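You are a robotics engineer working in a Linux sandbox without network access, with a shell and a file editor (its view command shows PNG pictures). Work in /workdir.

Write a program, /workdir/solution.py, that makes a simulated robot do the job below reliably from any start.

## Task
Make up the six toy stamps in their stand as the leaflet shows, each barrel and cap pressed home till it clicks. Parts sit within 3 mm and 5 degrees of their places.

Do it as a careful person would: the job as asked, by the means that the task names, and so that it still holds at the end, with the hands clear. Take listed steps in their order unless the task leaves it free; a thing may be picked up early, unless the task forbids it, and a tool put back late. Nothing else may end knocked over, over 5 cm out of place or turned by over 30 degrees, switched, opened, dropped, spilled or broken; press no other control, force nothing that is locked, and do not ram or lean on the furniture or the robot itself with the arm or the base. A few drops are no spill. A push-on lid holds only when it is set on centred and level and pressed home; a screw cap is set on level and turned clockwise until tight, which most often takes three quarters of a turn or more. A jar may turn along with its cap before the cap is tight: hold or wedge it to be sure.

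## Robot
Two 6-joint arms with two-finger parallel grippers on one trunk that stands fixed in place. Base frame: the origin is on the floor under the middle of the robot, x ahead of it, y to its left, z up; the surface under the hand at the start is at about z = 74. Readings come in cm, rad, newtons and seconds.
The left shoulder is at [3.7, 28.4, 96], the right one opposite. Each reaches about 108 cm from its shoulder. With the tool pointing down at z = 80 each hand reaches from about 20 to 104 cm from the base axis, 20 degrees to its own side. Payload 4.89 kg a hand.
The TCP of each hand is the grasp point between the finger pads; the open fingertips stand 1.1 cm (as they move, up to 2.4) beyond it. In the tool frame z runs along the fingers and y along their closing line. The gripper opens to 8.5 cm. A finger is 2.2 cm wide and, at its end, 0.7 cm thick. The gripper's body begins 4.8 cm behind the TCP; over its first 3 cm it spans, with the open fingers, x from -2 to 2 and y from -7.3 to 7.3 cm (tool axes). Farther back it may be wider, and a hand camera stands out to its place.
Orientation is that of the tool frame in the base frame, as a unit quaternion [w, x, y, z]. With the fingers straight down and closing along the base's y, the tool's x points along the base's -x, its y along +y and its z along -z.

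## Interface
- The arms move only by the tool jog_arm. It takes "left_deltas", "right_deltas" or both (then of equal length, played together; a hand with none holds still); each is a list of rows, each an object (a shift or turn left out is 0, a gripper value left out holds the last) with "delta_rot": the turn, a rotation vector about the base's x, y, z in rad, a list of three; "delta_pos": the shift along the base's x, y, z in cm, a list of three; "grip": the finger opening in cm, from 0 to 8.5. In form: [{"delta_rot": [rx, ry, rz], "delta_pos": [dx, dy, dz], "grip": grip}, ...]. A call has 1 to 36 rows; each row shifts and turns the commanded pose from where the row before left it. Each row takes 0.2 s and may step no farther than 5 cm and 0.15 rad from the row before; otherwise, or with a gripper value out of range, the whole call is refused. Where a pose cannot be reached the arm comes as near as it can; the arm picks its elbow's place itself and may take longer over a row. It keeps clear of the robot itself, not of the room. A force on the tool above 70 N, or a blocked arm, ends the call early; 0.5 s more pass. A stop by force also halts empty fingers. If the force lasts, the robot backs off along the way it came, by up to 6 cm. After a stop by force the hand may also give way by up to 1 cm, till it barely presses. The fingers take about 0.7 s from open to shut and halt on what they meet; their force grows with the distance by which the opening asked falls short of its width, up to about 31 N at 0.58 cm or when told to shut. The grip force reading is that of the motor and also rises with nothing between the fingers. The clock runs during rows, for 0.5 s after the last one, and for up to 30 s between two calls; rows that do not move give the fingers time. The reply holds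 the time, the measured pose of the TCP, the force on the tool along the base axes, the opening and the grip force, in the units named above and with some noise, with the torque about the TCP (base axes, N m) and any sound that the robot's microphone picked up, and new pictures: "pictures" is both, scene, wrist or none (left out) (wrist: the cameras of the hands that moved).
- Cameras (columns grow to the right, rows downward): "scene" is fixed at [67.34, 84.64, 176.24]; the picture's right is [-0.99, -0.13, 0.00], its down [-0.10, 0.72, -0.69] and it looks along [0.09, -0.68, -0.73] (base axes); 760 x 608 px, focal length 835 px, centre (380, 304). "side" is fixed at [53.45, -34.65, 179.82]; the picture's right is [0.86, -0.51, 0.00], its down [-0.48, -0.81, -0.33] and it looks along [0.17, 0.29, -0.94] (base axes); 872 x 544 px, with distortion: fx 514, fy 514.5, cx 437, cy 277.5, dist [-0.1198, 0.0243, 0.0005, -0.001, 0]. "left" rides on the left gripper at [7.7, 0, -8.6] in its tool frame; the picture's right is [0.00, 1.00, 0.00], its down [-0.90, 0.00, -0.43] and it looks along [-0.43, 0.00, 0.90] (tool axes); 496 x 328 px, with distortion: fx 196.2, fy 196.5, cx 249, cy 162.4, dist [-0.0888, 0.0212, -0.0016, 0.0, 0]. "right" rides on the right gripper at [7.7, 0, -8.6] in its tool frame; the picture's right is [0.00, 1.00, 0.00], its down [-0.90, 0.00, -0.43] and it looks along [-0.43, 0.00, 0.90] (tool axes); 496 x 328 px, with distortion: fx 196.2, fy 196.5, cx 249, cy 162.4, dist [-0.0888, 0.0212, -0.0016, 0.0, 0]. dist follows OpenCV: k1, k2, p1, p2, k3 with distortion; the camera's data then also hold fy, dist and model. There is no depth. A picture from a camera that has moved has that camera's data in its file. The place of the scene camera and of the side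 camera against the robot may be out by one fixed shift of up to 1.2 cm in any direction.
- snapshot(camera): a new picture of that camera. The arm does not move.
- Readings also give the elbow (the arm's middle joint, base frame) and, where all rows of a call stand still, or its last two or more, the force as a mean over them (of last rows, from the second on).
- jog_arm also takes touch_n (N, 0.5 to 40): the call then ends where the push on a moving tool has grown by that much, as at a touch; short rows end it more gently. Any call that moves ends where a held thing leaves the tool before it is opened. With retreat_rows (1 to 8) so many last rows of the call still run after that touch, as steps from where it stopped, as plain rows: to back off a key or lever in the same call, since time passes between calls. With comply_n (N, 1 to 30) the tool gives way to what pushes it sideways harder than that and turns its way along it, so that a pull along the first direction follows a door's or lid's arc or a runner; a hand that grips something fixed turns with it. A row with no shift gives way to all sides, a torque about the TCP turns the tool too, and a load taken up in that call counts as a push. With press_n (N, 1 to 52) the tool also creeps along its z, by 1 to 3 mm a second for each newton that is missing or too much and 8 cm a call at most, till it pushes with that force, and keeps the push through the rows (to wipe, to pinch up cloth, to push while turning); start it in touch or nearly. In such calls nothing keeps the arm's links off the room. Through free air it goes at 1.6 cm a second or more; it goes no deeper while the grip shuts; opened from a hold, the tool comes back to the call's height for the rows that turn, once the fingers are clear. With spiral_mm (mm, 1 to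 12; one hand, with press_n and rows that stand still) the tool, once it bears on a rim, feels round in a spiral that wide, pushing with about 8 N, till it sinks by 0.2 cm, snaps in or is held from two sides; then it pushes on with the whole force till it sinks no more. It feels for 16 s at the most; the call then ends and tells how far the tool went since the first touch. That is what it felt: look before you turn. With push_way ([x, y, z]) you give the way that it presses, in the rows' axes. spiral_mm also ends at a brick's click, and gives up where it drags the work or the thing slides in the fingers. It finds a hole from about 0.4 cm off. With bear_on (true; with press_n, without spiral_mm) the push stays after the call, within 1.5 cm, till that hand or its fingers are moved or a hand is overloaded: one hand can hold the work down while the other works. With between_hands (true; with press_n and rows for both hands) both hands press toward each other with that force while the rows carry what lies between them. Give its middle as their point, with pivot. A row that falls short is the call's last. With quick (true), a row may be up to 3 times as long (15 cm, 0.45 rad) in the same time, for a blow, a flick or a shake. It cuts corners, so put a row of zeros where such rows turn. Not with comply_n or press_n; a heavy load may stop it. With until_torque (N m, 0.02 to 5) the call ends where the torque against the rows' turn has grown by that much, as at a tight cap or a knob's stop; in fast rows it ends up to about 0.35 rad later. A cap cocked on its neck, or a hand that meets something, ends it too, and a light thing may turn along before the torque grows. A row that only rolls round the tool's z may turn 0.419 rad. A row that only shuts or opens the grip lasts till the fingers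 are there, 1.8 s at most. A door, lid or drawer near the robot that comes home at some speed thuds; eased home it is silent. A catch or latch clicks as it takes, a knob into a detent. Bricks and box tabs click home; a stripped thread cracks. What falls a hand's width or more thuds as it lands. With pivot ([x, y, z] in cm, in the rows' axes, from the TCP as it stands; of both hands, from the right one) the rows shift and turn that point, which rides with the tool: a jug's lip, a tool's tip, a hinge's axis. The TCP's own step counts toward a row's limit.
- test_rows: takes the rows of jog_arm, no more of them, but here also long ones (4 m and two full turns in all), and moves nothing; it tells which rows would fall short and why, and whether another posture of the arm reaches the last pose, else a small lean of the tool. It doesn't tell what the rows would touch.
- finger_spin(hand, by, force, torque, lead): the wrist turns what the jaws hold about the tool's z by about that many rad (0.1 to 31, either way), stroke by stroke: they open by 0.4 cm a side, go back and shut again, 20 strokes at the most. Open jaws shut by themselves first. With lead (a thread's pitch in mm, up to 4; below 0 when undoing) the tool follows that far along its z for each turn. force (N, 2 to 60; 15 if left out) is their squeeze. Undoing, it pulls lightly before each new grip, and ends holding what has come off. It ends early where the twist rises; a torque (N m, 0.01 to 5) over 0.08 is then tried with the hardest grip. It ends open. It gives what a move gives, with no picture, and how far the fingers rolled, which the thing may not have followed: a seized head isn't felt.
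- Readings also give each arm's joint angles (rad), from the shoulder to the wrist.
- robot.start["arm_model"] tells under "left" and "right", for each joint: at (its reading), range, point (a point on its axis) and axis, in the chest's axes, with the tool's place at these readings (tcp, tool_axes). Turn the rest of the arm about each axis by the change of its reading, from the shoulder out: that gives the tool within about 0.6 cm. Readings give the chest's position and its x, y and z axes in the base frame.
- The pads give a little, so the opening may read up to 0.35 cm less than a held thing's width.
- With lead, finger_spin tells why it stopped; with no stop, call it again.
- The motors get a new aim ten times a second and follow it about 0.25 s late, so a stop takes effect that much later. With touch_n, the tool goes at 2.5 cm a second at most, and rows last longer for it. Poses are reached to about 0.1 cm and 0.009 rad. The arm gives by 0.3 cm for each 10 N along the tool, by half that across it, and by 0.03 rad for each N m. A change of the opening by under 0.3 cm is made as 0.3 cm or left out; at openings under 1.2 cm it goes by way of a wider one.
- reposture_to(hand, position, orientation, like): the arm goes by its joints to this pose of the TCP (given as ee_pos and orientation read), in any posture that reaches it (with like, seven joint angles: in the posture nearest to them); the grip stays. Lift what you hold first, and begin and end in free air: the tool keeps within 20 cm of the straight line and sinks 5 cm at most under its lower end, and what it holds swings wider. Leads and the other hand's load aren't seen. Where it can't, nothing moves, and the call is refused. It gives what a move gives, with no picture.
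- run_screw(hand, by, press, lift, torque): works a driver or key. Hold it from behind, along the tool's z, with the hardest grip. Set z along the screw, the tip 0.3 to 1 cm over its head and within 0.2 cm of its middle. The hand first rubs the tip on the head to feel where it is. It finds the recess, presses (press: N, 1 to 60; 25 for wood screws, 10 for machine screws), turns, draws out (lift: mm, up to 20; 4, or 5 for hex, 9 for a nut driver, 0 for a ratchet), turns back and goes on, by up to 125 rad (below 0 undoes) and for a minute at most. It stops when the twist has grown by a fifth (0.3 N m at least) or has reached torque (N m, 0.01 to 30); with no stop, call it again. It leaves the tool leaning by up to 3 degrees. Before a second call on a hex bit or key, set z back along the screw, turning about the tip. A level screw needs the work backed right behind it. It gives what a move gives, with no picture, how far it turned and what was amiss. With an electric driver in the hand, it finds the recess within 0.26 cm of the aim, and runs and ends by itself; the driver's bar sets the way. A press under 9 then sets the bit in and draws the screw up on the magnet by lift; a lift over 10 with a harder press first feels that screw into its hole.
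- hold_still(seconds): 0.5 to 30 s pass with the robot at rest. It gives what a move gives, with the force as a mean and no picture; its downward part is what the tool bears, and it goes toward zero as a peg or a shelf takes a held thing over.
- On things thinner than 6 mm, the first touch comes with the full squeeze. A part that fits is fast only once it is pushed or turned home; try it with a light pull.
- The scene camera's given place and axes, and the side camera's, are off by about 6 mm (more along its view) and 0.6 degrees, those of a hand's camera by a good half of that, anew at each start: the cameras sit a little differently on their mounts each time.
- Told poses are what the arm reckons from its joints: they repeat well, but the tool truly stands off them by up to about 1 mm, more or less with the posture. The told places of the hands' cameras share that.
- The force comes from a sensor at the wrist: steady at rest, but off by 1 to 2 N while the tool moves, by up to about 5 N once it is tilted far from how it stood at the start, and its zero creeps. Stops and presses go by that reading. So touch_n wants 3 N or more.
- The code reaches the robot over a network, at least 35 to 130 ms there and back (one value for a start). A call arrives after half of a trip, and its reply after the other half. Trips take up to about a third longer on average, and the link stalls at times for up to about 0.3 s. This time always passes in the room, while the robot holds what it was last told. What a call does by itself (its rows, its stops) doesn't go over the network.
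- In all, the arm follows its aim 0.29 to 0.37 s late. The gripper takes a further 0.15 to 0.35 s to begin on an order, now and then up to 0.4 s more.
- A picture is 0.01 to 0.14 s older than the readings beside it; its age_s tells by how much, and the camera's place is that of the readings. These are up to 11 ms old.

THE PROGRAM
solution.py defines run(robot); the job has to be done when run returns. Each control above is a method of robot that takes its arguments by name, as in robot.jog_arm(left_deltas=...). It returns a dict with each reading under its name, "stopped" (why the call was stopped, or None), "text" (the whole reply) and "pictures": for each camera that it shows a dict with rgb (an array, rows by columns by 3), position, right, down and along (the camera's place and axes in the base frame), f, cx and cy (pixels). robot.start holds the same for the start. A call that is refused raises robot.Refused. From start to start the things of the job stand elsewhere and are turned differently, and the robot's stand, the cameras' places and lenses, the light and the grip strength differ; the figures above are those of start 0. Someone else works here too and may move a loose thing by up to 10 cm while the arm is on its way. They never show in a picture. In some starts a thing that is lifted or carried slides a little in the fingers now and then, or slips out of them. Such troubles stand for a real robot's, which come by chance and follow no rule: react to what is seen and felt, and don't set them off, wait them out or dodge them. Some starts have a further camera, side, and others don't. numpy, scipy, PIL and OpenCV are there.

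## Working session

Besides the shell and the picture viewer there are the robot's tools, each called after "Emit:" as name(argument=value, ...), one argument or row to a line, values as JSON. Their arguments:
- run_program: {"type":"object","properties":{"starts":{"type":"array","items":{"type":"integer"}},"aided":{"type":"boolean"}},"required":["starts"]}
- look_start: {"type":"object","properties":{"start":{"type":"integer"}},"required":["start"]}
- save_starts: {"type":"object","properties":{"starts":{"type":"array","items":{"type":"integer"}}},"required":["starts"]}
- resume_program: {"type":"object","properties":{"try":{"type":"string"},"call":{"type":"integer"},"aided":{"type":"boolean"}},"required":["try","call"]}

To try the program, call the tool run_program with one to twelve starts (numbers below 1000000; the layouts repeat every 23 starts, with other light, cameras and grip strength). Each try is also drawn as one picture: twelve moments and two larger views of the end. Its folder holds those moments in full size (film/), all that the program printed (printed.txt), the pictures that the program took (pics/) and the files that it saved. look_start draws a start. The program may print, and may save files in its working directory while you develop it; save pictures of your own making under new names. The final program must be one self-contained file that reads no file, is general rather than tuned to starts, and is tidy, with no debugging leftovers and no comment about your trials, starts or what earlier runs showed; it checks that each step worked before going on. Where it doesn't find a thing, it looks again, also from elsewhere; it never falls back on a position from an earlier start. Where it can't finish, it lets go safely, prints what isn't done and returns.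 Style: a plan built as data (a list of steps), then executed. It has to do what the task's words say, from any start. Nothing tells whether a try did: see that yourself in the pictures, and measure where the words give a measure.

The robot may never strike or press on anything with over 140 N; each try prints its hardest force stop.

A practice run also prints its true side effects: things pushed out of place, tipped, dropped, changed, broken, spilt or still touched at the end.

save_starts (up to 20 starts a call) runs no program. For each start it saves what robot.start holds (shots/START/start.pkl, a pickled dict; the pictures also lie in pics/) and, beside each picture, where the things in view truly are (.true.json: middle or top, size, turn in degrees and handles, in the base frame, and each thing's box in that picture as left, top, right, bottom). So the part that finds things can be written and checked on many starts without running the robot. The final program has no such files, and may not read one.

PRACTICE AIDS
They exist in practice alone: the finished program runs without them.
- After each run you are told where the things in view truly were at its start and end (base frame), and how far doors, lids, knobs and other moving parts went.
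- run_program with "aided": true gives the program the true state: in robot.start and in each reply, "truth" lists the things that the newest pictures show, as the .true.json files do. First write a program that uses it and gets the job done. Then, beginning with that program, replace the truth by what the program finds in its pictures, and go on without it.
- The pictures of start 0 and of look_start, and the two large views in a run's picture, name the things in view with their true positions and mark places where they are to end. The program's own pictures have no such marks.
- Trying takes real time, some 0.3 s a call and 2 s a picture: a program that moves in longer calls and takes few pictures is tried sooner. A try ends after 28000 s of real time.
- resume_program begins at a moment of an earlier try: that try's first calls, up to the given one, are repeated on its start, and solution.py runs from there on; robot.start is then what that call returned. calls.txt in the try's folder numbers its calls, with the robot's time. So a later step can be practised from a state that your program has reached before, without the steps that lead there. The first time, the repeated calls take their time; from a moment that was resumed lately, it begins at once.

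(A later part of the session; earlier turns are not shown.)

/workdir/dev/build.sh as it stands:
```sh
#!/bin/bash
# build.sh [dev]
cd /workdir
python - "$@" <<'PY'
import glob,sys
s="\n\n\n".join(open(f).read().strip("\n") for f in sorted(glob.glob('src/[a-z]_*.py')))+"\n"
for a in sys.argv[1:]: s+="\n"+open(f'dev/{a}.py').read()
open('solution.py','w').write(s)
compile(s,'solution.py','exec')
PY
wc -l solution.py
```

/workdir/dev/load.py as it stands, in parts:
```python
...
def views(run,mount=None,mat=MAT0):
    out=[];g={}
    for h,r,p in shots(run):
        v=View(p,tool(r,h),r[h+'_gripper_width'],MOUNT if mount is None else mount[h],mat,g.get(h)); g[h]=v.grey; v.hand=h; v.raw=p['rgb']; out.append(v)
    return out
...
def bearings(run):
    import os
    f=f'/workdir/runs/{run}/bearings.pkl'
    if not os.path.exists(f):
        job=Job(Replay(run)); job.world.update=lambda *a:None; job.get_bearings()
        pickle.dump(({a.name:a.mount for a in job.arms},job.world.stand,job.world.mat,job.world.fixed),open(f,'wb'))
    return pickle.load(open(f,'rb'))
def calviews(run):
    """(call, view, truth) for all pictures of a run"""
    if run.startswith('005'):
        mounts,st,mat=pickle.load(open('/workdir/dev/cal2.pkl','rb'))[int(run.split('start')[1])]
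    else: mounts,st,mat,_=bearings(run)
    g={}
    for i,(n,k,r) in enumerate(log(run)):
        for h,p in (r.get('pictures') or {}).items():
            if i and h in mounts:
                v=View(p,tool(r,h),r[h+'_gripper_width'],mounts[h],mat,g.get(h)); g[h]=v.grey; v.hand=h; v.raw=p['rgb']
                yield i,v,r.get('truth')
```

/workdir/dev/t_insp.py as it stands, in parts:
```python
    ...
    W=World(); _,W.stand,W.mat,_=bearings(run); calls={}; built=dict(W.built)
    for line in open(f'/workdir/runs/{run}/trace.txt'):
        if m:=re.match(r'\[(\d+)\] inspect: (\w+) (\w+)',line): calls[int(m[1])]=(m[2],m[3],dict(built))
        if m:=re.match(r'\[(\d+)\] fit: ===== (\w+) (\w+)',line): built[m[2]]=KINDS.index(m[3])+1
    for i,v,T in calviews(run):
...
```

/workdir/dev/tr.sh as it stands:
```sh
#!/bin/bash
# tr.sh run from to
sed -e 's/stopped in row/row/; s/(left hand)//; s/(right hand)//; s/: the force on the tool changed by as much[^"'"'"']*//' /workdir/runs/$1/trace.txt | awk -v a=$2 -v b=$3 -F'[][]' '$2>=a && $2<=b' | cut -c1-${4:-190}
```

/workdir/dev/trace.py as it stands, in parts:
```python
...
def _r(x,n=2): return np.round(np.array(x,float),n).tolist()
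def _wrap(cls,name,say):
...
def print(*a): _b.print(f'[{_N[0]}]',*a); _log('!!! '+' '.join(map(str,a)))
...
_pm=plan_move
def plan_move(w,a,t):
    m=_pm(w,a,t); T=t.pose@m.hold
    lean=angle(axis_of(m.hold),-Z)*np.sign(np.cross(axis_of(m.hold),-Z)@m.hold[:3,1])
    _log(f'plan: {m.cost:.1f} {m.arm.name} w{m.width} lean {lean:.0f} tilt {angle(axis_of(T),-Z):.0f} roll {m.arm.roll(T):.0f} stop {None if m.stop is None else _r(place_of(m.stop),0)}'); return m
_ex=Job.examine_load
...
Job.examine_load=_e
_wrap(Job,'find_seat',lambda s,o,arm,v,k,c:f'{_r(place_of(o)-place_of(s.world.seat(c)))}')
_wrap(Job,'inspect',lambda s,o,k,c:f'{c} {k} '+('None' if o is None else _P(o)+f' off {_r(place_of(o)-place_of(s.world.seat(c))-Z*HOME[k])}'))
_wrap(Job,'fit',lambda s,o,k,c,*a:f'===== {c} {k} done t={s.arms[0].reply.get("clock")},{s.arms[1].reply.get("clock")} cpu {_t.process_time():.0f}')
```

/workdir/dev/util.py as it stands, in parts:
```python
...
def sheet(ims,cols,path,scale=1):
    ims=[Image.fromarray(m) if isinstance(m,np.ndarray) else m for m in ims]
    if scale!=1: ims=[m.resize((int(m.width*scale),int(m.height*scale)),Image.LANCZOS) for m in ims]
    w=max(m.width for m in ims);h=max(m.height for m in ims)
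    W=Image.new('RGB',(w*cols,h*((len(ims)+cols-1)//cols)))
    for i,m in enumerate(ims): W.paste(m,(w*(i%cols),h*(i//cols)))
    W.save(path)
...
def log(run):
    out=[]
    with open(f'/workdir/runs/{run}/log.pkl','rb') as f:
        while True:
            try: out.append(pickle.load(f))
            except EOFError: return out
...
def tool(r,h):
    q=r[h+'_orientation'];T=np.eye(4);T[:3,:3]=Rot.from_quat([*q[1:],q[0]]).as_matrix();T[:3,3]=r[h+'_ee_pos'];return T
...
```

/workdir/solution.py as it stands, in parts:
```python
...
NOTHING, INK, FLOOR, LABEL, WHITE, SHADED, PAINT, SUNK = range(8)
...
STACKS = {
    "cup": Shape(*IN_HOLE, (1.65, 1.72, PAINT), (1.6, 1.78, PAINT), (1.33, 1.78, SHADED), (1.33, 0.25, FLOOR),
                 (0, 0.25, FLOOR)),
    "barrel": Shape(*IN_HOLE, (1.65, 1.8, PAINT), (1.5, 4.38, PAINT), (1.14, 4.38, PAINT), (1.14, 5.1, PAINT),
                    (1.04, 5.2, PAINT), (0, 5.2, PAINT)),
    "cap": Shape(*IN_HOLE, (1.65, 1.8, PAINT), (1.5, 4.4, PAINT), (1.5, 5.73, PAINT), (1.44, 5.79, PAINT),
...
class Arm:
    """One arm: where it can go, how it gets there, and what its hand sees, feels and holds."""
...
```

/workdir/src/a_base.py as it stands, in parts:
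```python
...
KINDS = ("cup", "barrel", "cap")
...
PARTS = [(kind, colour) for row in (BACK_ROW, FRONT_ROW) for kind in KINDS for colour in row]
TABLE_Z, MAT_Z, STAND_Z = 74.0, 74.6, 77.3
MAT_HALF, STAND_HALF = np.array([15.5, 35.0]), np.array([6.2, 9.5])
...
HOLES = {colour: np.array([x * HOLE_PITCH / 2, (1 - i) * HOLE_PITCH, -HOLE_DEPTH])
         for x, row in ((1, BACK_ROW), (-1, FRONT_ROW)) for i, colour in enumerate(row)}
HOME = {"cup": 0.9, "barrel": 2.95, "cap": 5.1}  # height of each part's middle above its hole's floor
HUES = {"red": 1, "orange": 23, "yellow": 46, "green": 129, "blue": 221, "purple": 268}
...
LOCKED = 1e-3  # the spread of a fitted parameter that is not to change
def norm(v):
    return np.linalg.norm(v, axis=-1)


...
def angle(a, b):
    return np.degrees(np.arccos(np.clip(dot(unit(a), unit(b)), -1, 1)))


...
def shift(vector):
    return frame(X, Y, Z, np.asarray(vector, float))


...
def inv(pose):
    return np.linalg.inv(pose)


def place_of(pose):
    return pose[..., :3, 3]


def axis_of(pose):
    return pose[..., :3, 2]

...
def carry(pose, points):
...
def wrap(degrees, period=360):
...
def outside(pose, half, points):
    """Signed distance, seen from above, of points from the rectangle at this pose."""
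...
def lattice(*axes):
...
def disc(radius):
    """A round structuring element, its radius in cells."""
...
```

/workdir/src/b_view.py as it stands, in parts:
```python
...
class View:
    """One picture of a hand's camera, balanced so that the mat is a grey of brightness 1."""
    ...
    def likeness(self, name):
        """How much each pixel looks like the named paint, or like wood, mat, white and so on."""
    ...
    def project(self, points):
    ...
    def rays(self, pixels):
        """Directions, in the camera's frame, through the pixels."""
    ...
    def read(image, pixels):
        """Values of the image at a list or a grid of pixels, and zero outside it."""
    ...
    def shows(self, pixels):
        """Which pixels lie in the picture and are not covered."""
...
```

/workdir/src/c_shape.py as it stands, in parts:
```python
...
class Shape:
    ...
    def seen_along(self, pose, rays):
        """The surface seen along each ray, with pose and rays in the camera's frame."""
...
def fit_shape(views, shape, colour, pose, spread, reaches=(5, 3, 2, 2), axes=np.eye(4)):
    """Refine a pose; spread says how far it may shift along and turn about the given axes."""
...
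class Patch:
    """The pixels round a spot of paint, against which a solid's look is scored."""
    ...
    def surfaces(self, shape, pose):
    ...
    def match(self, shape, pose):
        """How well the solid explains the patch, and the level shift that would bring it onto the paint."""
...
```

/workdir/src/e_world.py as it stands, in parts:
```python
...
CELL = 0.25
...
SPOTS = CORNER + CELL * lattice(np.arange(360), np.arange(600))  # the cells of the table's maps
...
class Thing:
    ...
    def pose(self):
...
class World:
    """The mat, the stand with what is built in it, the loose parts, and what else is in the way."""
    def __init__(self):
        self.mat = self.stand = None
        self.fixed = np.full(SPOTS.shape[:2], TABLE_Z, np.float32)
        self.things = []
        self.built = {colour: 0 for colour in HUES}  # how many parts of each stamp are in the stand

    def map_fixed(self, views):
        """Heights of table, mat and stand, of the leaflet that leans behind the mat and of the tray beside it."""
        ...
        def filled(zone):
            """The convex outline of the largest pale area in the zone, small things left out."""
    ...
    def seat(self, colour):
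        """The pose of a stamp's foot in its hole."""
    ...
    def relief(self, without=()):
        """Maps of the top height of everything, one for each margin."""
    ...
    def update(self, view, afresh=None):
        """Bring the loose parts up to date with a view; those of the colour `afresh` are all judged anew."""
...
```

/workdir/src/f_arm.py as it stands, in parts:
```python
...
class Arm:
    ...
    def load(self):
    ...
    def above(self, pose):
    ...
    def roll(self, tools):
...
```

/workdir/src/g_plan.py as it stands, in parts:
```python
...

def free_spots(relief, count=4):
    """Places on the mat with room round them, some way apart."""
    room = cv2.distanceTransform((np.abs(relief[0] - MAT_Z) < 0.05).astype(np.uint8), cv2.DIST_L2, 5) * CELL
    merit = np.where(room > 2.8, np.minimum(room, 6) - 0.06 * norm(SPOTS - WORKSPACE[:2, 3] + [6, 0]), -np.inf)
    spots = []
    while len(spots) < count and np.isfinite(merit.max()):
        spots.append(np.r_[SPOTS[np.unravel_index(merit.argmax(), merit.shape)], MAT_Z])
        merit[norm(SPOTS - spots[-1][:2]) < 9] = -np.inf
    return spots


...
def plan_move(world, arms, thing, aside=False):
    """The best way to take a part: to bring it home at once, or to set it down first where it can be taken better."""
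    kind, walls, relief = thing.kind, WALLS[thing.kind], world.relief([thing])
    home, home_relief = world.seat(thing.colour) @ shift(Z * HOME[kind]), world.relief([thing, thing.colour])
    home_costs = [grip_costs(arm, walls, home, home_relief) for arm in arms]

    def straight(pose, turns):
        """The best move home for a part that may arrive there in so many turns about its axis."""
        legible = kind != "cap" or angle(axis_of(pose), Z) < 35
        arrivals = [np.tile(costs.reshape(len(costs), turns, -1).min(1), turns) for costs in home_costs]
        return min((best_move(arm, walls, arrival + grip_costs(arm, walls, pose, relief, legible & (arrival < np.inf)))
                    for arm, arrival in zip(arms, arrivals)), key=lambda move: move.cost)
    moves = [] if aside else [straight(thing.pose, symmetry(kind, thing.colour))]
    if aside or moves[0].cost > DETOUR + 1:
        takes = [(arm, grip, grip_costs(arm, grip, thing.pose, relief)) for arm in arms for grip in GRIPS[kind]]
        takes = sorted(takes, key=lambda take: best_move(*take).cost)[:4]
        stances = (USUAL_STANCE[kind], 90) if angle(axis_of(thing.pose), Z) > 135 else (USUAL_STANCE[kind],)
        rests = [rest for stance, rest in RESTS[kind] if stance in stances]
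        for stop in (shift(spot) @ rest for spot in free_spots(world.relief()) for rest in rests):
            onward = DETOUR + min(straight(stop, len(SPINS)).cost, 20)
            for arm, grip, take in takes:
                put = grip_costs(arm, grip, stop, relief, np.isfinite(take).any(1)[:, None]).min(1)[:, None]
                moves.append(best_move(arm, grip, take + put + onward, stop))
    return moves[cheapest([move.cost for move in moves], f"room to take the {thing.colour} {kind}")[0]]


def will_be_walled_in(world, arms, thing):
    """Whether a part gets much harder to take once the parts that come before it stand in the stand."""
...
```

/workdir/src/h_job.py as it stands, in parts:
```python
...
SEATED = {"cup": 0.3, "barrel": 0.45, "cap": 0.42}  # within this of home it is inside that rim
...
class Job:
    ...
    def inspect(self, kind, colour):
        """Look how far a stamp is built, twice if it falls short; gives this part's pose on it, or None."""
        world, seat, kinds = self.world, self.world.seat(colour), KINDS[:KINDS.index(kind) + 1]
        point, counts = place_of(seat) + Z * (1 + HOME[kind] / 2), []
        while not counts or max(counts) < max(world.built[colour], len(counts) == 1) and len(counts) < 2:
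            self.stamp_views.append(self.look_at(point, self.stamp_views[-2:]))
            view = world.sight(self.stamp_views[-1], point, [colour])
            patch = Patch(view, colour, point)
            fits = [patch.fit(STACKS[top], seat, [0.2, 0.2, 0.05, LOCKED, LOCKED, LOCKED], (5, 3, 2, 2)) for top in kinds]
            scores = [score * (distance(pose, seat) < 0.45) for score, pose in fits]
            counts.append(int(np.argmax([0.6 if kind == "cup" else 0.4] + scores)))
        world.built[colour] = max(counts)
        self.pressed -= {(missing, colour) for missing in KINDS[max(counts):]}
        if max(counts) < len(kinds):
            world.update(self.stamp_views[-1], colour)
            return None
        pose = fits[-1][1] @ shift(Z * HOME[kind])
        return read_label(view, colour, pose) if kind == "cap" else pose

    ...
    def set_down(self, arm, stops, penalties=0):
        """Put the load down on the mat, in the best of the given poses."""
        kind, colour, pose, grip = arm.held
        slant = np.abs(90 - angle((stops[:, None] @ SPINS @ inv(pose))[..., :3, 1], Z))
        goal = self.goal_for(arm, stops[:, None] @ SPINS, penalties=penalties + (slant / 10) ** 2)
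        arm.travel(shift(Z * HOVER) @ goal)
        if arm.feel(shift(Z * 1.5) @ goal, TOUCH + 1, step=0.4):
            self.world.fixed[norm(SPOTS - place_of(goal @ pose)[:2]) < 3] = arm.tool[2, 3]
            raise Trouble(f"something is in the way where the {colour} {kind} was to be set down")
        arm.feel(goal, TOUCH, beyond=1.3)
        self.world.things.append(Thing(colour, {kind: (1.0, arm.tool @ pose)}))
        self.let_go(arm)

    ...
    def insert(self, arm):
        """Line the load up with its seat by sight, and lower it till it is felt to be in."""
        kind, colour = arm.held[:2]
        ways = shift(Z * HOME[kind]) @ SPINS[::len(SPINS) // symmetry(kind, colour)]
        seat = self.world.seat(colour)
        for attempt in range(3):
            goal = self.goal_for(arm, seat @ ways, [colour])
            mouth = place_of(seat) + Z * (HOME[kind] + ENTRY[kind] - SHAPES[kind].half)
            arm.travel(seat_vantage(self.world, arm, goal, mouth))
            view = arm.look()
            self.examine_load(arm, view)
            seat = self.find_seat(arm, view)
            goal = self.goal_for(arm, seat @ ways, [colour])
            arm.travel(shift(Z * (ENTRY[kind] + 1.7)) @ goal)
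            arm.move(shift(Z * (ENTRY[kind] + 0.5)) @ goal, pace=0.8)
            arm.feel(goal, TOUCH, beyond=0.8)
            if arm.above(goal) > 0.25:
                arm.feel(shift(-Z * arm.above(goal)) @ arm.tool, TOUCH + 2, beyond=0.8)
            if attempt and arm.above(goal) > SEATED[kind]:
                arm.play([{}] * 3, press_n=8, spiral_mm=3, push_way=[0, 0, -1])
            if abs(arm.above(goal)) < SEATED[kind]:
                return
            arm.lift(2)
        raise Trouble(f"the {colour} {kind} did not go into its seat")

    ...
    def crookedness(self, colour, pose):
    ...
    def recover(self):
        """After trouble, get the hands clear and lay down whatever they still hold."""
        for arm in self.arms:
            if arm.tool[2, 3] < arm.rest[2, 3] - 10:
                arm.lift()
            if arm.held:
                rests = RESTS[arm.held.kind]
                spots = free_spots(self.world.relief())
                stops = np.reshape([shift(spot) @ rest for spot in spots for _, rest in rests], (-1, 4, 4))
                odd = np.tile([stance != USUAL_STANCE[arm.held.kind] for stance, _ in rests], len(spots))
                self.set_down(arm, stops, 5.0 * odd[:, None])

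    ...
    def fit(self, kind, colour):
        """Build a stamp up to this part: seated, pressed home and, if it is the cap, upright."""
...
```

```bash
cd /workdir; python - <<'E'
p='src/h_job.py'; s=open(p).read()
s=s.replace('''        while not counts or max(counts) < max(world.built[colour], len(counts) == 1) and len(counts) < 2:
''','''        while len(counts) < 2 and max(counts, default=-1) < world.built[colour]:
''')
s=s.replace('''            patch = Patch(view, colour, point)
            fits = [patch.fit(STACKS[top], seat, [0.2, 0.2, 0.05, LOCKED, LOCKED, LOCKED], (5, 3, 2, 2)) for top in kinds]
''','''            patch, spread = Patch(view, colour, point), [0.2, 0.2, 0.05, LOCKED, LOCKED, LOCKED]
            fits = [patch.fit(STACKS[top], seat, spread, (5, 3, 2, 2)) for top in kinds]
''')
s=s.replace('''            self.world.fixed[norm(SPOTS - place_of(goal @ pose)[:2]) < 3] = arm.tool[2, 3]
''','''            self.world.occupied |= norm(SPOTS - place_of(goal @ pose)[:2]) < 3
''')
s=s.replace("free_spots(self.world.relief())","free_spots(self.world)")
s=s.replace('''        seat = self.world.seat(colour)
        for attempt in range(3):''','''        seat, clicks = self.world.seat(colour), arm.clicks
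        for attempt in range(3):''')
s=s.replace("if abs(arm.above(goal)) < SEATED[kind]:","if abs(arm.above(goal)) < SEATED[kind] or arm.clicks > clicks:")
open(p,'w').write(s)
p='src/g_plan.py'; s=open(p).read()
s=s.replace('''def free_spots(relief, count=4):
    """Places on the mat with room round them, some way apart."""
    room = cv2.distanceTransform((np.abs(relief[0] - MAT_Z) < 0.05).astype(np.uint8), cv2.DIST_L2, 5) * CELL
''','''def free_spots(world, count=4):
    """Places on the mat with room round them, some way apart."""
    bare = (np.abs(world.relief()[0] - MAT_Z) < 0.05) & ~world.occupied
    room = cv2.distanceTransform(bare.astype(np.uint8), cv2.DIST_L2, 5) * CELL
''').replace("free_spots(world.relief())","free_spots(world)")
open(p,'w').write(s)
p='src/e_world.py'; s=open(p).read()
s=s.replace('''        self.things = []
''','''        self.occupied = np.zeros(SPOTS.shape[:2], bool)  # where something unseen has been felt
        self.things = []
''',1)
open(p,'w').write(s)
p='dev/trace.py'; s=open(p).read()
s=s.replace("def plan_move(w,a,t):\n    m=_pm(w,a,t);","def plan_move(w,a,t,**k):\n    m=_pm(w,a,t,**k);").replace("w{m.width}","w{m.grip.width}/{m.grip.opening}/{m.grip.penalties.min():.0f}")
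s=s.replace("lambda s,o,arm,v,k,c:f'{_r(place_of(o)-place_of(s.world.seat(c)))}'","lambda s,o,arm,v:f'{_r(place_of(o)-place_of(s.world.seat(arm.held.colour)))}'")
s+='''_wrap(Job,'set_aside',lambda s,o,k,c:f'{c} {k}')
_wrap(Job,'true_up',lambda s,o,c,p:f'{c} {s.crookedness(c,p):.1f}')
'''
s=s.replace("""f'{c} {k} '+('None' if o is None""","""f'{c} {k} '+(f'None built {s.world.built[c]}' if o is None""")
open(p,'w').write(s)
E
cat > dev/t_plan.py <<'E'
exec(open('/workdir/dev/load.py').read())
import time
cal=pickle.load(open('/workdir/dev/cal2.pkl','rb'))
class R: pass
for i in [int(a) for a in sys.argv[1:]]:
    mounts,stands,mat=cal[i]
    V=views(f'005_start{i}',mounts,mat)
    W=World(); W.mat=mat; W.stand=stands['left']
    use=[]
    for h in('left','right'): use+=[v for v in V if v.hand==h][:7]
    W.map_fixed(use)
    for v in use: W.update(v)
    r=R(); r.start=log(f'005_start{i}')[0][2]
    arms=[Arm(r,h,W) for h in('left','right')]
    print('start',i,W.stand[:2,3].round()); t0=time.time()
    def show(th,m,tag):
        T=th.pose@m.hold
        print(f'  {tag} {th.colour:7}{th.kind:7}',place_of(th.pose).round(0),f'{m.cost:.1f} {m.arm.name} w{m.grip.width}/{m.grip.opening}/{m.grip.penalties.min():.0f} tilt {angle(axis_of(T),-Z):.0f} roll {m.arm.roll(T):.0f}',None if m.stop is None else place_of(m.stop).round(0),f'{time.time()-t0:.1f}s')
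    for kind,colour in PARTS:
        for th in [t for t in W.things if t.kind==kind and t.colour==colour]:
            if will_be_walled_in(W,arms,th):
                try: m=plan_move(W,arms,th,True); show(th,m,'ASIDE'); th.guesses={kind:(1,m.stop)}
                except Trouble as e: print('  ',colour,kind,place_of(th.pose).round(0),e)
    for kind,colour in PARTS:
        c=[t for t in W.things if t.kind==kind and t.colour==colour]
        if c:
            th=max(c,key=lambda t:t.score); t0=time.time()
            try:
                m=plan_move(W,arms,th)
                if m.stop is not None or m.cost>4.5: show(th,m,'')
            except Trouble as e: print('  ',colour,kind,place_of(th.pose).round(0),e)
            W.things.remove(th)
        W.built[colour]+=1
E
OMP_NUM_THREADS=1 python dev/t_plan.py 1 2 5 6 8 11 > /tmp/o1 2>&1 & OMP_NUM_THREADS=1 python dev/t_plan.py 12 16 18 20 21 22; wait; cat /tmp/o1
```

```text
start 12 [80. -5.]
   blue   barrel  [86. 12. 76.] 4.3 left w3.25/4.25/0 tilt 45 roll 51 [68. -1. 76.] 1.5s
start 16 [80. -5.]
   yellow barrel  [62.  3. 76.] 5.0 right w3.25/4.25/0 tilt 36 roll 4 [ 72. -20.  76.] 1.0s
start 18 [80.  5.]
   red    barrel  [96.  3. 76.] 7.3 left w3.25/4.25/0 tilt 27 roll 15 [83. 21. 76.] 1.7s
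start 20 [85. -5.]
  ASIDE green  barrel  [99. -5. 76.] 7.2 right w3.25/4.25/0 tilt 32 roll 5 [ 75. -20.  76.] 3.7s
   red    barrel  [ 97. -11.  76.] 6.8 left w3.25/4.25/0 tilt 41 roll -150 None 1.1s
   orange barrel  [ 89. -28.  76.] 4.1 right w3.25/4.25/0 tilt 3 roll 4 [ 76. -27.  76.] 1.3s
   blue   barrel  [78. 10. 76.] 4.5 left w3.25/4.25/0 tilt 3 roll -4 [74. 18. 76.] 1.2s
start 21 [ 80. -10.]
   red    barrel  [92. -7. 76.] 4.9 left w3.25/4.25/0 tilt 43 roll 57 [68. -8. 76.] 1.2s
   orange barrel  [ 62. -17.  76.] 4.8 right w3.25/4.25/0 tilt 45 roll -0 [ 69. -23.  76.] 1.1s
   yellow barrel  [ 92. -17.  76.] 4.2 right w3.25/4.25/0 tilt 19 roll -86 [ 69. -23.  76.] 1.6s
   green  barrel  [ 86. -43.  76.] 4.4 right w3.25/4.25/0 tilt 0 roll -22 [68. -1. 76.] 1.5s
   purple barrel  [ 93. -47.  76.] 8.3 right w4.5/5.5/3 tilt 13 roll 81 [68. -1. 76.] 1.4s
start 22 [80. -5.]
   orange barrel  [ 60. -28.  76.] 7.3 right w4.5/5.5/3 tilt 12 roll -12 [ 72. -20.  76.] 1.4s
   yellow barrel  [90. -6. 76.] 4.2 right w3.25/4.25/0 tilt 15 roll 37 [ 72. -20.  76.] 1.1s
   red    cap     [93. 12. 75.] 26.9 left w3.0/4.0/0 tilt 48 roll -9 [71. 10. 76.] 1.2s
   blue   barrel  [93.  3. 76.] 5.7 left w3.25/4.25/0 tilt 33 roll 76 [69. 17. 76.] 1.2s
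   purple barrel  [70. -6. 76.] 5.0 left w3.25/4.25/0 tilt 9 roll -49 [69. 17. 76.] 1.6s
start 1 [85.  0.]
  ASIDE orange cap     [97.  3. 75.] 5.2 left w3.0/4.0/0 tilt 24 roll 9 [78. 16. 75.] 2.0s
  ASIDE green  barrel  [95. -7. 76.] 8.3 left w3.25/4.25/0 tilt 33 roll 36 [84. 16. 76.] 3.7s
   yellow barrel  [ 91. -15.  76.] 4.2 right w3.25/4.25/0 tilt 9 roll 34 [ 76. -23.  76.] 1.3s
start 2 [80. -5.]
   red    barrel  [ 80. -54.  76.] 7.4 right w4.5/5.5/3 tilt 24 roll 65 [ 74. -28.  76.] 0.8s
start 5 [80. -5.]
   blue   barrel  [80. 25. 76.] 4.5 left w3.25/4.25/0 tilt 27 roll -20 [71. 17. 76.] 3.3s
   purple barrel  [90. -3. 76.] 5.1 right w3.25/4.25/0 tilt 18 roll 25 [69.  8. 76.] 2.0s
start 6 [ 80. -10.]
   orange barrel  [ 71. -37.  77.] 4.0 right w3.25/4.25/0 tilt 42 roll 3 [ 69. -28.  76.] 1.1s
start 8 [80.  0.]
start 11 [80.  5.]
   yellow barrel  [70.  1. 76.] 4.9 right w3.25/4.25/0 tilt 45 roll -19 [69. -8. 76.] 1.7s
```

```bash
cd /workdir; dev/build.sh trace rec; python -m pyflakes solution.py 2>&1 | head
```

```text
1636 solution.py
python3.13: No module named pyflakes
```

Emit:
run_program(
  starts=[1,3,4,20],
  aided=true,
)

```text
start 1: the program ran to its end; ended at 1333 s after 536 calls; force stops 0; side effects: none; picture: runs/014_start1/film.png
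truly, at the start (base frame, cm): red dust cup middle [79.2, 27.8, 75.5], turned 114.0 degrees; orange dust cup middle [71.2, 8.7, 75.5], turned -142.0 degrees; yellow dust cup middle [71.0, -5.0, 75.5], turned 41.0 degrees; green dust cup middle [86.3, 22.8, 75.5], turned 11.0 degrees; blue dust cup middle [70.7, 30.0, 75.5], turned -48.0 degrees; purple dust cup middle [96.3, 16.3, 75.5], turned -86.0 degrees; red stamp barrel middle [83.2, -31.7, 76.2], turned 142.0 degrees; red picture cap middle [71.5, 20.5, 75.3], turned -116.0 degrees; orange stamp barrel middle [83.8, -16.4, 76.2], turned 174.0 degrees; orange picture cap middle [97.2, 3.1, 75.3], turned -13.0 degrees; yellow stamp barrel middle [91.3, -15.0, 76.2], turned -24.0 degrees; yellow picture cap middle [89.9, 13.5, 75.3], turned 35.0 degrees; green stamp barrel middle [94.9, -7.6, 76.2], turned -60.0 degrees; green picture cap middle [96.2, -35.8, 75.1], turned -9.0 degrees; blue stamp barrel middle [92.5, 22.3, 76.2], turned 102.0 degrees; blue picture cap middle [77.6, -14.6, 75.3], turned 3.0 degrees
truly, at the end (base frame, cm): red dust cup middle [87.8, 6.4, 77.5], turned 102.0 degrees; orange dust cup middle [87.8, 0.2, 77.5], turned -145.0 degrees; yellow dust cup middle [87.8, -6.0, 77.5], turned 29.0 degrees; green dust cup middle [81.7, 6.4, 77.5], turned 1.0 degrees; blue dust cup middle [81.6, 0.2, 77.5], turned -72.0 degrees; purple dust cup middle [81.6, -6.0, 77.5], turned -98.0 degrees; red stamp barrel middle [87.8, 6.4, 79.6], turned -86.0 degrees; red picture cap middle [87.8, 6.4, 81.7], turned -89.0 degrees; orange stamp barrel middle [87.8, 0.2, 79.6], turned 118.0 degrees; orange picture cap middle [87.8, 0.2, 81.7], turned 18.0 degrees; yellow stamp barrel middle [87.8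, -6.0, 79.6], turned -179.0 degrees; yellow picture cap middle [87.8, -6.0, 81.7], turned 55.0 degrees; green stamp barrel middle [81.7, 6.4, 79.6], turned -179.0 degrees; green picture cap middle [81.7, 6.4, 81.7], turned 53.0 degrees; blue stamp barrel middle [81.6, 0.2, 79.6], turned 180.0 degrees; blue picture cap middle [81.6, 0.2, 81.7], turned -92.0 degrees
[233] fit the yellow cap: the yellow cap, or something beside it, has moved
[317] fit the green barrel: the green barrel does not lie between the fingers as it was taken
[476] check the green stamp: the green cup was not found
[484] check the green stamp: the green cap did not click and stands 0.06 cm off its height
[521] check the green stamp: the green cup was not found
[535] All six stamps are made up.

start 3: the program ran to its end; ended at 1093 s after 428 calls; force stops 0; side effects: none; picture: runs/014_start3/film.png
truly, at the start (base frame, cm): red dust cup middle [76.7, 13.6, 75.5], turned 81.0 degrees; orange dust cup middle [66.2, -5.6, 75.5], turned -29.0 degrees; yellow dust cup middle [87.6, -47.8, 75.5], turned 8.0 degrees; green dust cup middle [91.8, 12.6, 75.5], turned 41.0 degrees; blue dust cup middle [75.9, 5.2, 75.5], turned -26.0 degrees; purple dust cup middle [67.2, 3.5, 75.5], turned 126.0 degrees; red stamp barrel middle [81.8, -43.1, 76.2], turned -42.0 degrees; red picture cap middle [82.5, -1.0, 75.3], turned 176.0 degrees; orange stamp barrel middle [66.5, -21.2, 76.2], turned 62.0 degrees; orange picture cap middle [65.2, -26.9, 75.3], turned -139.0 degrees; yellow stamp barrel middle [72.8, -47.5, 76.2], turned -56.0 degrees; yellow picture cap middle [66.6, 16.0, 75.3], turned 94.0 degrees; green stamp barrel middle [95.1, -52.2, 75.6], turned -57.0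 degrees; green picture cap middle [92.3, -19.5, 75.3], turned -159.0 degrees; blue stamp barrel middle [74.5, -2.1, 76.2], turned -2.0 degrees; blue picture cap middle [63.9, -39.9, 75.3], turned -84.0 degrees
truly, at the end (base frame, cm): red dust cup middle [82.7, -8.6, 77.5], turned 69.0 degrees; orange dust cup middle [82.7, -14.8, 77.5], turned -52.0 degrees; yellow dust cup middle [82.7, -20.9, 77.5], turned 31.0 degrees; green dust cup middle [76.5, -8.6, 77.5], turned 30.0 degrees; blue dust cup middle [76.5, -14.8, 77.5], turned -50.0 degrees; purple dust cup middle [76.6, -21.0, 77.5], turned 101.0 degrees; red stamp barrel middle [82.7, -8.6, 79.6], turned -168.0 degrees; red picture cap middle [82.7, -8.6, 81.7], turned -89.0 degrees; orange stamp barrel middle [82.7, -14.8, 79.6], turned -119.0 degrees; orange picture cap middle [82.7, -14.8, 81.7], turned -125.0 degrees; yellow stamp barrel middle [82.7, -20.9, 79.6], turned -161.0 degrees; yellow picture cap middle [82.7, -20.9, 81.7], turned 53.0 degrees; green stamp barrel middle [76.5, -8.6, 79.6], turned 64.0 degrees; green picture cap middle [76.5, -8.6, 81.7], turned -162.0 degrees; blue stamp barrel middle [76.5, -14.8, 79.6], turned -137.0 degrees; blue picture cap middle [76.5, -14.8, 81.7], turned -91.0 degrees
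[427] All six stamps are made up.

start 4: the program ran to its end; ended at 1278 s after 499 calls; force stops 0; side effects: none; picture: runs/014_start4/film.png
truly, at the start (base frame, cm): red dust cup middle [71.1, 14.1, 75.5], turned 145.0 degrees; orange dust cup middle [92.3, 4.1, 75.5], turned 145.0 degrees; yellow dust cup middle [86.4, -37.1, 75.5], turned -100.0 degrees; green dust cup middle [65.1, 13.0, 75.5], turned -46.0 degrees; blue dust cup middle [74.8, 6.7, 75.5], turned -25.0 degrees; purple dust cup middle [93.1, 12.9, 75.5], turned -134.0 degrees; red stamp barrel middle [63.8, -33.0, 76.2], turned -125.0 degrees; red picture cap middle [80.4, 7.7, 75.3], turned -44.0 degrees; orange stamp barrel middle [89.5, -10.4, 76.2], turned -121.0 degrees; orange picture cap middle [70.2, -17.2, 75.3], turned 12.0 degrees; yellow stamp barrel middle [91.5, -17.3, 76.2], turned -86.0 degrees; yellow picture cap middle [68.9, 7.6, 75.3], turned -13.0 degrees; green stamp barrel middle [83.1, -56.4, 75.6], turned -104.0 degrees; green picture cap middle [88.2, -43.3, 75.3], turned 46.0 degrees; blue stamp barrel middle [67.4, 1.0, 76.2], turned 5.0 degrees; blue picture cap middle [93.5, -33.2, 75.3], turned -9.0 degrees
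truly, at the end (base frame, cm): red dust cup middle [82.8, -3.5, 77.5], turned 130.0 degrees; orange dust cup middle [82.8, -9.8, 77.5], turned 120.0 degrees; yellow dust cup middle [82.7, -16.0, 77.5], turned -91.0 degrees; green dust cup middle [76.5, -3.6, 77.5], turned -59.0 degrees; blue dust cup middle [76.6, -9.7, 77.5], turned -37.0 degrees; purple dust cup middle [76.6, -16.0, 77.5], turned -160.0 degrees; red stamp barrel middle [82.8, -3.5, 79.6], turned -84.0 degrees; red picture cap middle [82.8, -3.5, 81.7], turned -89.0 degrees; orange stamp barrel middle [82.8, -9.8, 79.6], turned -156.0 degrees; orange picture cap middle [82.8, -9.8, 81.7], turned 18.0 degrees; yellow stamp barrel middle [82.7, -16.0, 79.6], turned -124.0 degrees; yellow picture cap middle [82.7, -16.0, 81.7], turned -18.0 degrees; green stamp barrel middle [76.5, -3.6, 79.6], turned 112.0 degrees; green picture cap middle [76.5, -3.6, 81.7], turned 55.0 degrees; blue stamp barrel middle [76.6, -9.7, 79.6], turned -179.0 degrees; blue picture cap middle [76.6, -9.7, 81.7], turned -91.0 degrees
[65] fit the orange cup: the orange cup, or something beside it, has moved
[381] fit the purple barrel: the purple barrel is no longer between the fingers
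[498] All six stamps are made up.

start 20: the program ran to its end; ended at 1162 s after 452 calls; force stops 0; side effects: none; picture: runs/014_start20/film.png
truly, at the start (base frame, cm): red dust cup middle [80.3, 22.0, 75.5], turned 147.0 degrees; orange dust cup middle [72.5, 23.0, 75.5], turned -112.0 degrees; yellow dust cup middle [69.0, -40.2, 75.4], turned -118.0 degrees; green dust cup middle [87.6, 19.1, 75.5], turned -2.0 degrees; blue dust cup middle [73.8, 5.4, 75.5], turned -4.0 degrees; purple dust cup middle [83.7, 9.0, 75.5], turned 158.0 degrees; red stamp barrel middle [96.5, -11.0, 76.2], turned -176.0 degrees; red picture cap middle [71.8, 15.7, 75.3], turned 147.0 degrees; orange stamp barrel middle [88.9, -28.2, 76.2], turned 48.0 degrees; orange picture cap middle [67.7, 4.6, 75.2], turned -3.0 degrees; yellow stamp barrel middle [72.4, -5.1, 76.2], turned -86.0 degrees; yellow picture cap middle [97.0, 6.2, 75.3], turned -71.0 degrees; green stamp barrel middle [98.5, -5.4, 76.2], turned 118.0 degrees; green picture cap middle [79.9, -36.6, 75.3], turned 60.0 degrees; blue stamp barrel middle [78.0, 10.3, 76.2], turned -79.0 degrees; blue picture cap middle [95.5, -40.7, 75.1], turned -56.0 degrees
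truly, at the end (base frame, cm): red dust cup middle [87.7, 1.4, 77.5], turned 132.0 degrees; orange dust cup middle [87.7, -4.8, 77.5], turned -124.0 degrees; yellow dust cup middle [87.8, -11.0, 77.5], turned -68.0 degrees; green dust cup middle [81.5, 1.4, 77.5], turned -15.0 degrees; blue dust cup middle [81.6, -4.8, 77.5], turned -18.0 degrees; purple dust cup middle [81.5, -11.0, 77.5], turned 135.0 degrees; red stamp barrel middle [87.7, 1.4, 79.6], turned 171.0 degrees; red picture cap middle [87.7, 1.4, 81.7], turned -92.0 degrees; orange stamp barrel middle [87.7, -4.8, 79.6], turned -179.0 degrees; orange picture cap middle [87.7, -4.8, 81.7], turned 18.0 degrees; yellow stamp barrel middle [87.8, -11.0, 79.6], turned -110.0 degrees; yellow picture cap middle [87.8, -11.0, 81.7], turned -90.0 degrees; green stamp barrel middle [81.5, 1.4, 79.6], turned 142.0 degrees; green picture cap middle [81.5, 1.4, 81.7], turned 52.0 degrees; blue stamp barrel middle [81.6, -4.8, 79.6], turned -159.0 degrees; blue picture cap middle [81.6, -4.8, 81.7], turned -92.0 degrees
[451] All six stamps are made up.
```

```bash
cd /workdir; dev/tr.sh 014_start1 305 335; echo ...; dev/tr.sh 014_start1 440 535 | grep -v "touch_n"; echo; dev/tr.sh 014_start4 370 392; grep -h true_up runs/014*/trace.txt
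```

```text
[308] inspect: purple cup [81.7, -5.95, 77.5] tilt 0.0 ax -13 x -0.1 off [0.07, 0.02, 0.0]
[310] find: green barrel 0.87 [77.58, 15.83, 76.18] tilt 93.4 ax 47 x -133.0
[310] plan: 0.6 left w3.25/4.25/0 lean 48 tilt 45 roll -36 stop None
[313]    left {'touch_n': 5} z 77.26 F [-1.5, -1.3, 0.6] w 4.29 []
[317] !!! fit the green barrel: the green barrel does not lie between the fingers as it was taken
[320]    left {'touch_n': 5} z 78.81 F [-1.8, -1.8, -0.2] w 3.23 []
[321]    left {'touch_n': 4} z 77.25 F [-1.2, -2.1, 1.3] w 3.23 ['row 17 ']
[325] inspect: green barrel None built 1
[327] find: green barrel 0.91 [73.79, 13.23, 76.18] tilt 93.4 ax 48 x -131.8
[327] plan: 0.6 left w3.25/4.25/0 lean 48 tilt 45 roll -39 stop None
[330]    left {'touch_n': 5} z 77.33 F [-1.7, -1.9, 0.4] w 4.24 []
[334] load: green barrel d [-0.05, -0.0, -0.02] rot [-0.0, 0.0, 0.0] world [83.15, 6.38, 85.6] tilt 0.2 ax -59 x 11.8
[334] find_seat: [0.18, 0.06, 0.0]
...
[441] inspect: red cap [87.87, 6.38, 81.68] tilt 0.0 ax 32 x 1.4 off [0.06, 0.07, -0.02]
[443] inspect: orange cap [87.9, 0.18, 81.69] tilt 0.0 ax -115 x 35.9 off [0.11, 0.02, -0.01]
[445] inspect: yellow cap [88.03, -5.99, 81.68] tilt 0.0 ax -21 x 0.4 off [0.25, -0.0, -0.02]
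[449] inspect: green cap None built 0
[476] !!! check the green stamp: the green cup was not found
[479] inspect: green cap [81.56, 6.5, 81.69] tilt 0.0 ax 111 x 70.6 off [-0.09, 0.18, -0.01]
[484] !!! check the green stamp: the green cap did not click and stands 0.06 cm off its height
[489] inspect: green cap None built 0
[491] inspect: green barrel None built 0
[494] inspect: green cup None built 0
[521] !!! check the green stamp: the green cup was not found
[524] inspect: green cap [81.78, 6.31, 81.69] tilt 0.0 ax -7 x -145.6 off [0.13, -0.01, -0.01]
[531] inspect: green cap [81.77, 6.44, 81.68] tilt 0.0 ax 64 x -1.6 off [0.11, 0.11, -0.02]
[533] inspect: blue cap [81.66, 0.2, 81.68] tilt 0.0 ax -162 x -1.4 off [0.01, 0.02, -0.02]
[535] inspect: purple cap [81.71, -5.95, 81.68] tilt 0.0 ax -173 x -0.4 off [0.08, 0.02, -0.02]
[535] !!! All six stamps are made up.

[370]    right {'touch_n': 24} z 84.19 F [-1.3, 0.1, 4.2] w 0.0 ['heard: snap', 'row 23 ']
[375] find: purple barrel 0.90 [67.94, -43.75, 76.2] tilt 94.6 ax -172 x 7.8
[375] plan: 1.0 right w3.25/4.25/0 lean -48 tilt 47 roll -23 stop None
[378]    right {'touch_n': 5} z 77.37 F [-0.2, -1.8, 1.2] w 4.32 []
[381]    right {} z 83.49 F [1.2, -2.2, 1.2] w 2.12 ['row 18 : the held thing left the tool; the commanded']
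[381] !!! fit the purple barrel: the purple barrel is no longer between the fingers
[384] inspect: purple barrel None built 1
[388] find: purple barrel 0.93 [75.08, -21.05, 76.25] tilt 95.8 ax 178 x -3.3
[388] plan: 8.9 right w4.5/5.5/3 lean 0 tilt 13 roll 95 stop [68.0, -1.0, 76.0]
[391]    right {'touch_n': 5} z 77.48 F [-0.1, -0.3, -0.2] w 5.52 []
[418] true_up: blue 2.8
[228] true_up: yellow -2.2
[484] true_up: purple 2.8
```

```bash
cd /workdir; cat > dev/t_dbg.py <<'E'
exec(open('/workdir/dev/load.py').read())
np.set_printoptions(suppress=True,precision=2)
ims=[]
for a in sys.argv[1:]:
    run,c,k,calls=a.split(':'); calls=[int(x) for x in calls.split(',')]
    W=World(); _,W.stand,W.mat,_=bearings(run); seat=W.seat(c)
    for i,v,T in calviews(run):
        if i in calls:
            point=place_of(seat)+Z*(1+HOME[k]/2); p=Patch(v,c,point)
            sc,pose=p.fit(STACKS[k],seat,[.2,.2,.05,LOCKED,LOCKED,LOCKED],(5,3,2,2))
            seen=p.surfaces(STACKS[k],pose); body=np.isin(seen,(PAINT,LABEL)); lab=seen==LABEL
            print(i,round(sc,2),'match',round(p.match(STACKS[k],pose)[0],2),'filled',p.filled[body].mean().round(2),'white',p.white[body&~lab].mean().round(2),'label paint/white',p.paint[lab].mean().round(2),p.white[lab].mean().round(2))
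            u,w=v.project(point).round().astype(int)
            a=cv2.resize(v.raw[w-45:w+45,u-45:u+45],None,fx=3,fy=3,interpolation=cv2.INTER_CUBIC)
            l=cv2.resize(np.dstack([v.likeness(c),v.likeness('white'),1-v.open*1.])[w-45:w+45,u-45:u+45]*255,None,fx=3,fy=3).astype('u1')
            ims.append(np.hstack([a,l]))
sheet(ims,2,'v/a.png')
E
sed -i 's/job.get_bearings()$/job.get_bearings()/' dev/load.py; OMP_NUM_THREADS=1 python dev/t_dbg.py 014_start1:green:cap:447,449,479,487
```

```text
447 0.4 match 0.35 filled 0.4 white 0.06 label paint/white 0.04 0.88
449 0.34 match 0.28 filled 0.36 white 0.08 label paint/white 0.0 0.98
479 0.67 match 0.67 filled 0.68 white 0.01 label paint/white 0.28 0.61
487 0.38 match 0.35 filled 0.4 white 0.05 label paint/white 0.06 0.83
```

View /workdir/v/a.png

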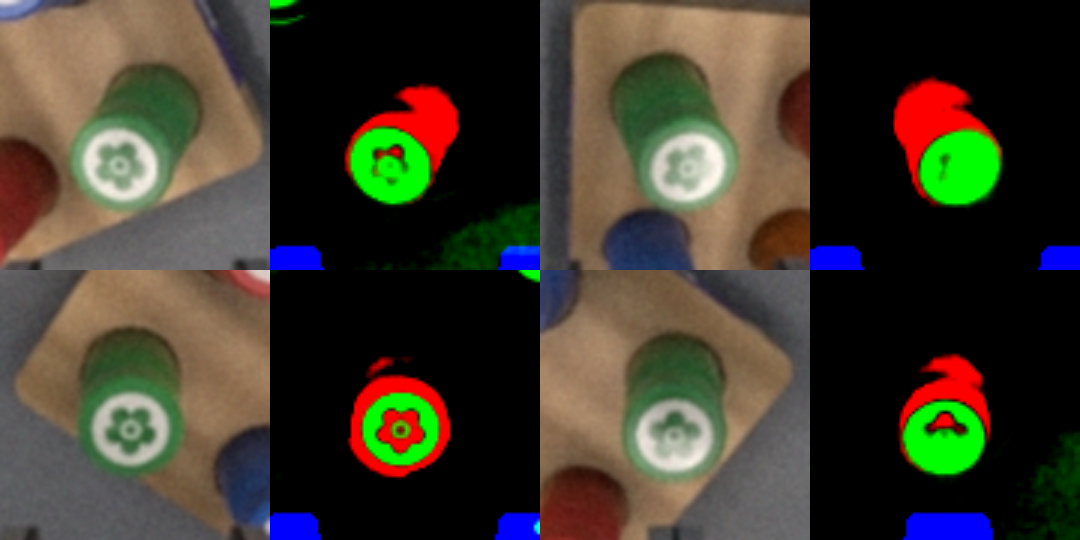

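```bash
cd /workdir; cat > dev/mk_insp.py <<'E'
exec(open('/workdir/dev/load.py').read())
import re,os
out=[]
for run in sys.argv[2:]:
    W=World(); _,W.stand,W.mat,_=bearings(run); calls={}; built=dict(W.built)
    for line in open(f'/workdir/runs/{run}/trace.txt'):
        if m:=re.match(r'\[(\d+)\] inspect: (\w+) (\w+)',line): calls[int(m[1])]=(m[2],m[3],dict(built))
        if m:=re.match(r'\[(\d+)\] fit: ===== (\w+) (\w+)',line): built[m[2]]=KINDS.index(m[3])+1
    for i,(n,kw,r) in enumerate(log(run)):
        if i in calls and r.get('pictures'):
            c,k,b=calls[i]; seat=W.seat(c); (h,p),=r['pictures'].items(); T=r['truth']
            n=sum(t['name'].startswith(c) and norm(np.array(t['centre'][:2])-seat[:2,3])<.7 and t['tilt']<20 for t in T)
            if c=='purple' and k!='cup':
                if 'None' in [l for l in open(f'/workdir/runs/{run}/trace.txt') if l.startswith(f'[{i}] inspect')][0]: continue
                n=KINDS.index(k)+1
            out.append(dict(run=run,call=i,colour=c,kind=k,n=n,built=b,pic=p,tool=tool(r,h),w=r[h+'_gripper_width'],mount=bearings(run)[0][h],stand=W.stand,mat=W.mat))
pickle.dump(out,open(sys.argv[1],'wb')); print(len(out))
E
OMP_NUM_THREADS=1 python dev/mk_insp.py dev/insp0.pkl 012_start0 013_start1 013_start2 013_start3 013_start4 & OMP_NUM_THREADS=1 python dev/mk_insp.py dev/insp1.pkl 014_start1 014_start3 014_start4 014_start20; wait
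cat > dev/t_hue.py <<'E'
exec(open('/workdir/dev/load.py').read())
np.set_printoptions(suppress=True,precision=2,linewidth=200)
D=sum((pickle.load(open(f,'rb')) for f in sorted(glob.glob('dev/insp?.pkl'))),[]); S={c:[] for c in HUES}; G={'wood':[],'mat':[]}
for d in D:
    if not d['n']: continue
    v=View(d['pic'],d['tool'],d['w'],d['mount'],d['mat'],None); c=d['colour']; seat=d['stand']@shift(HOLES[c]); sh=STACKS[KINDS[d['n']-1]]
    pose,_=fit_shape([v],sh,c,seat,[.2,.2,.05,LOCKED,LOCKED,LOCKED])
    u,w=v.project(place_of(seat)+3*Z).round(); px=lattice(np.arange(u-40,u+40),np.arange(w-40,w+40))
    seen=sh.seen_along(inv(v.pose)@pose,v.rays(px.reshape(-1,2))).reshape(80,80)
    m=cv2.erode((seen==PAINT).astype('u1'),disc(1.5))>0; m&=v.shows(px)
    q=px[m].astype(int); S[c].append(np.c_[v.hue[q[:,1],q[:,0]],v.sat[q[:,1],q[:,0]],v.value[q[:,1],q[:,0]]])
    g=lattice(np.arange(-14,14,.5),np.arange(-30,30,.5),[0]).reshape(-1,3); g=carry(d['mat'],g); g=g[outside(d['stand'],STAND_HALF,g)>5]
    p=v.project(g); q=p[v.shows(p)].astype(int); a=np.c_[v.hue[q[:,1],q[:,0]],v.sat[q[:,1],q[:,0]],v.value[q[:,1],q[:,0]]]; G['mat'].append(a)
for c in HUES:
    a=np.concatenate(S[c]); h=HUES[c]+wrap(a[:,0]-HUES[c]); P=[1,5,25,50,75,95,99]
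    print(c,'hue',np.percentile(h,P).round(),'sat',np.percentile(a[:,1],P),'chroma',np.percentile(a[:,1]*a[:,2],P[:4]))
a=np.concatenate(G['mat']); print('mat sat',np.percentile(a[:,1],[50,75,90,95]))
for lo,hi in((60,180),(180,245),(245,335)):
    m=(a[:,0]>lo)&(a[:,0]<hi); print(lo,hi,[(m&(a[:,1]>s)&(a[:,1]<s+.05)).mean().round(4) for s in(.05,.1,.15,.2,.25)])
E
OMP_NUM_THREADS=1 python dev/t_hue.py | sed 's/np.float64//g'
```

```text
93
108
red hue [ 1.  2.  3.  5.  8. 12. 16.] sat [0.49 0.53 0.62 0.71 0.76 0.8  0.85] chroma [0.56 0.66 0.8  0.88]
orange hue [21. 22. 24. 25. 26. 27. 27.] sat [0.52 0.58 0.71 0.78 0.83 0.88 0.93] chroma [0.65 0.78 0.97 1.09]
yellow hue [40. 42. 44. 46. 47. 48. 49.] sat [0.55 0.61 0.71 0.77 0.82 0.87 0.93] chroma [0.7  0.82 0.99 1.1 ]
green hue [ 71.  85. 104. 115. 122. 128. 131.] sat [0.27 0.3  0.39 0.46 0.5  0.56 0.64] chroma [0.27 0.3  0.36 0.4 ]
blue hue [219. 220. 222. 224. 227. 240. 263.] sat [0.17 0.27 0.42 0.5  0.57 0.67 0.75] chroma [0.11 0.22 0.45 0.57]
purple hue [268. 270. 274. 277. 283. 302. 324.] sat [0.23 0.27 0.34 0.41 0.48 0.56 0.62] chroma [0.21 0.25 0.35 0.42]
mat sat [0.01 0.02 0.04 0.33]
60 180 [(0.0009), (0.0007), (0.0005), (0.0004), (0.0004)]
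180 245 [(0.0061), (0.0015), (0.001), (0.0009), (0.0007)]
245 335 [(0.0028), (0.0019), (0.0013), (0.0011), (0.001)]
```

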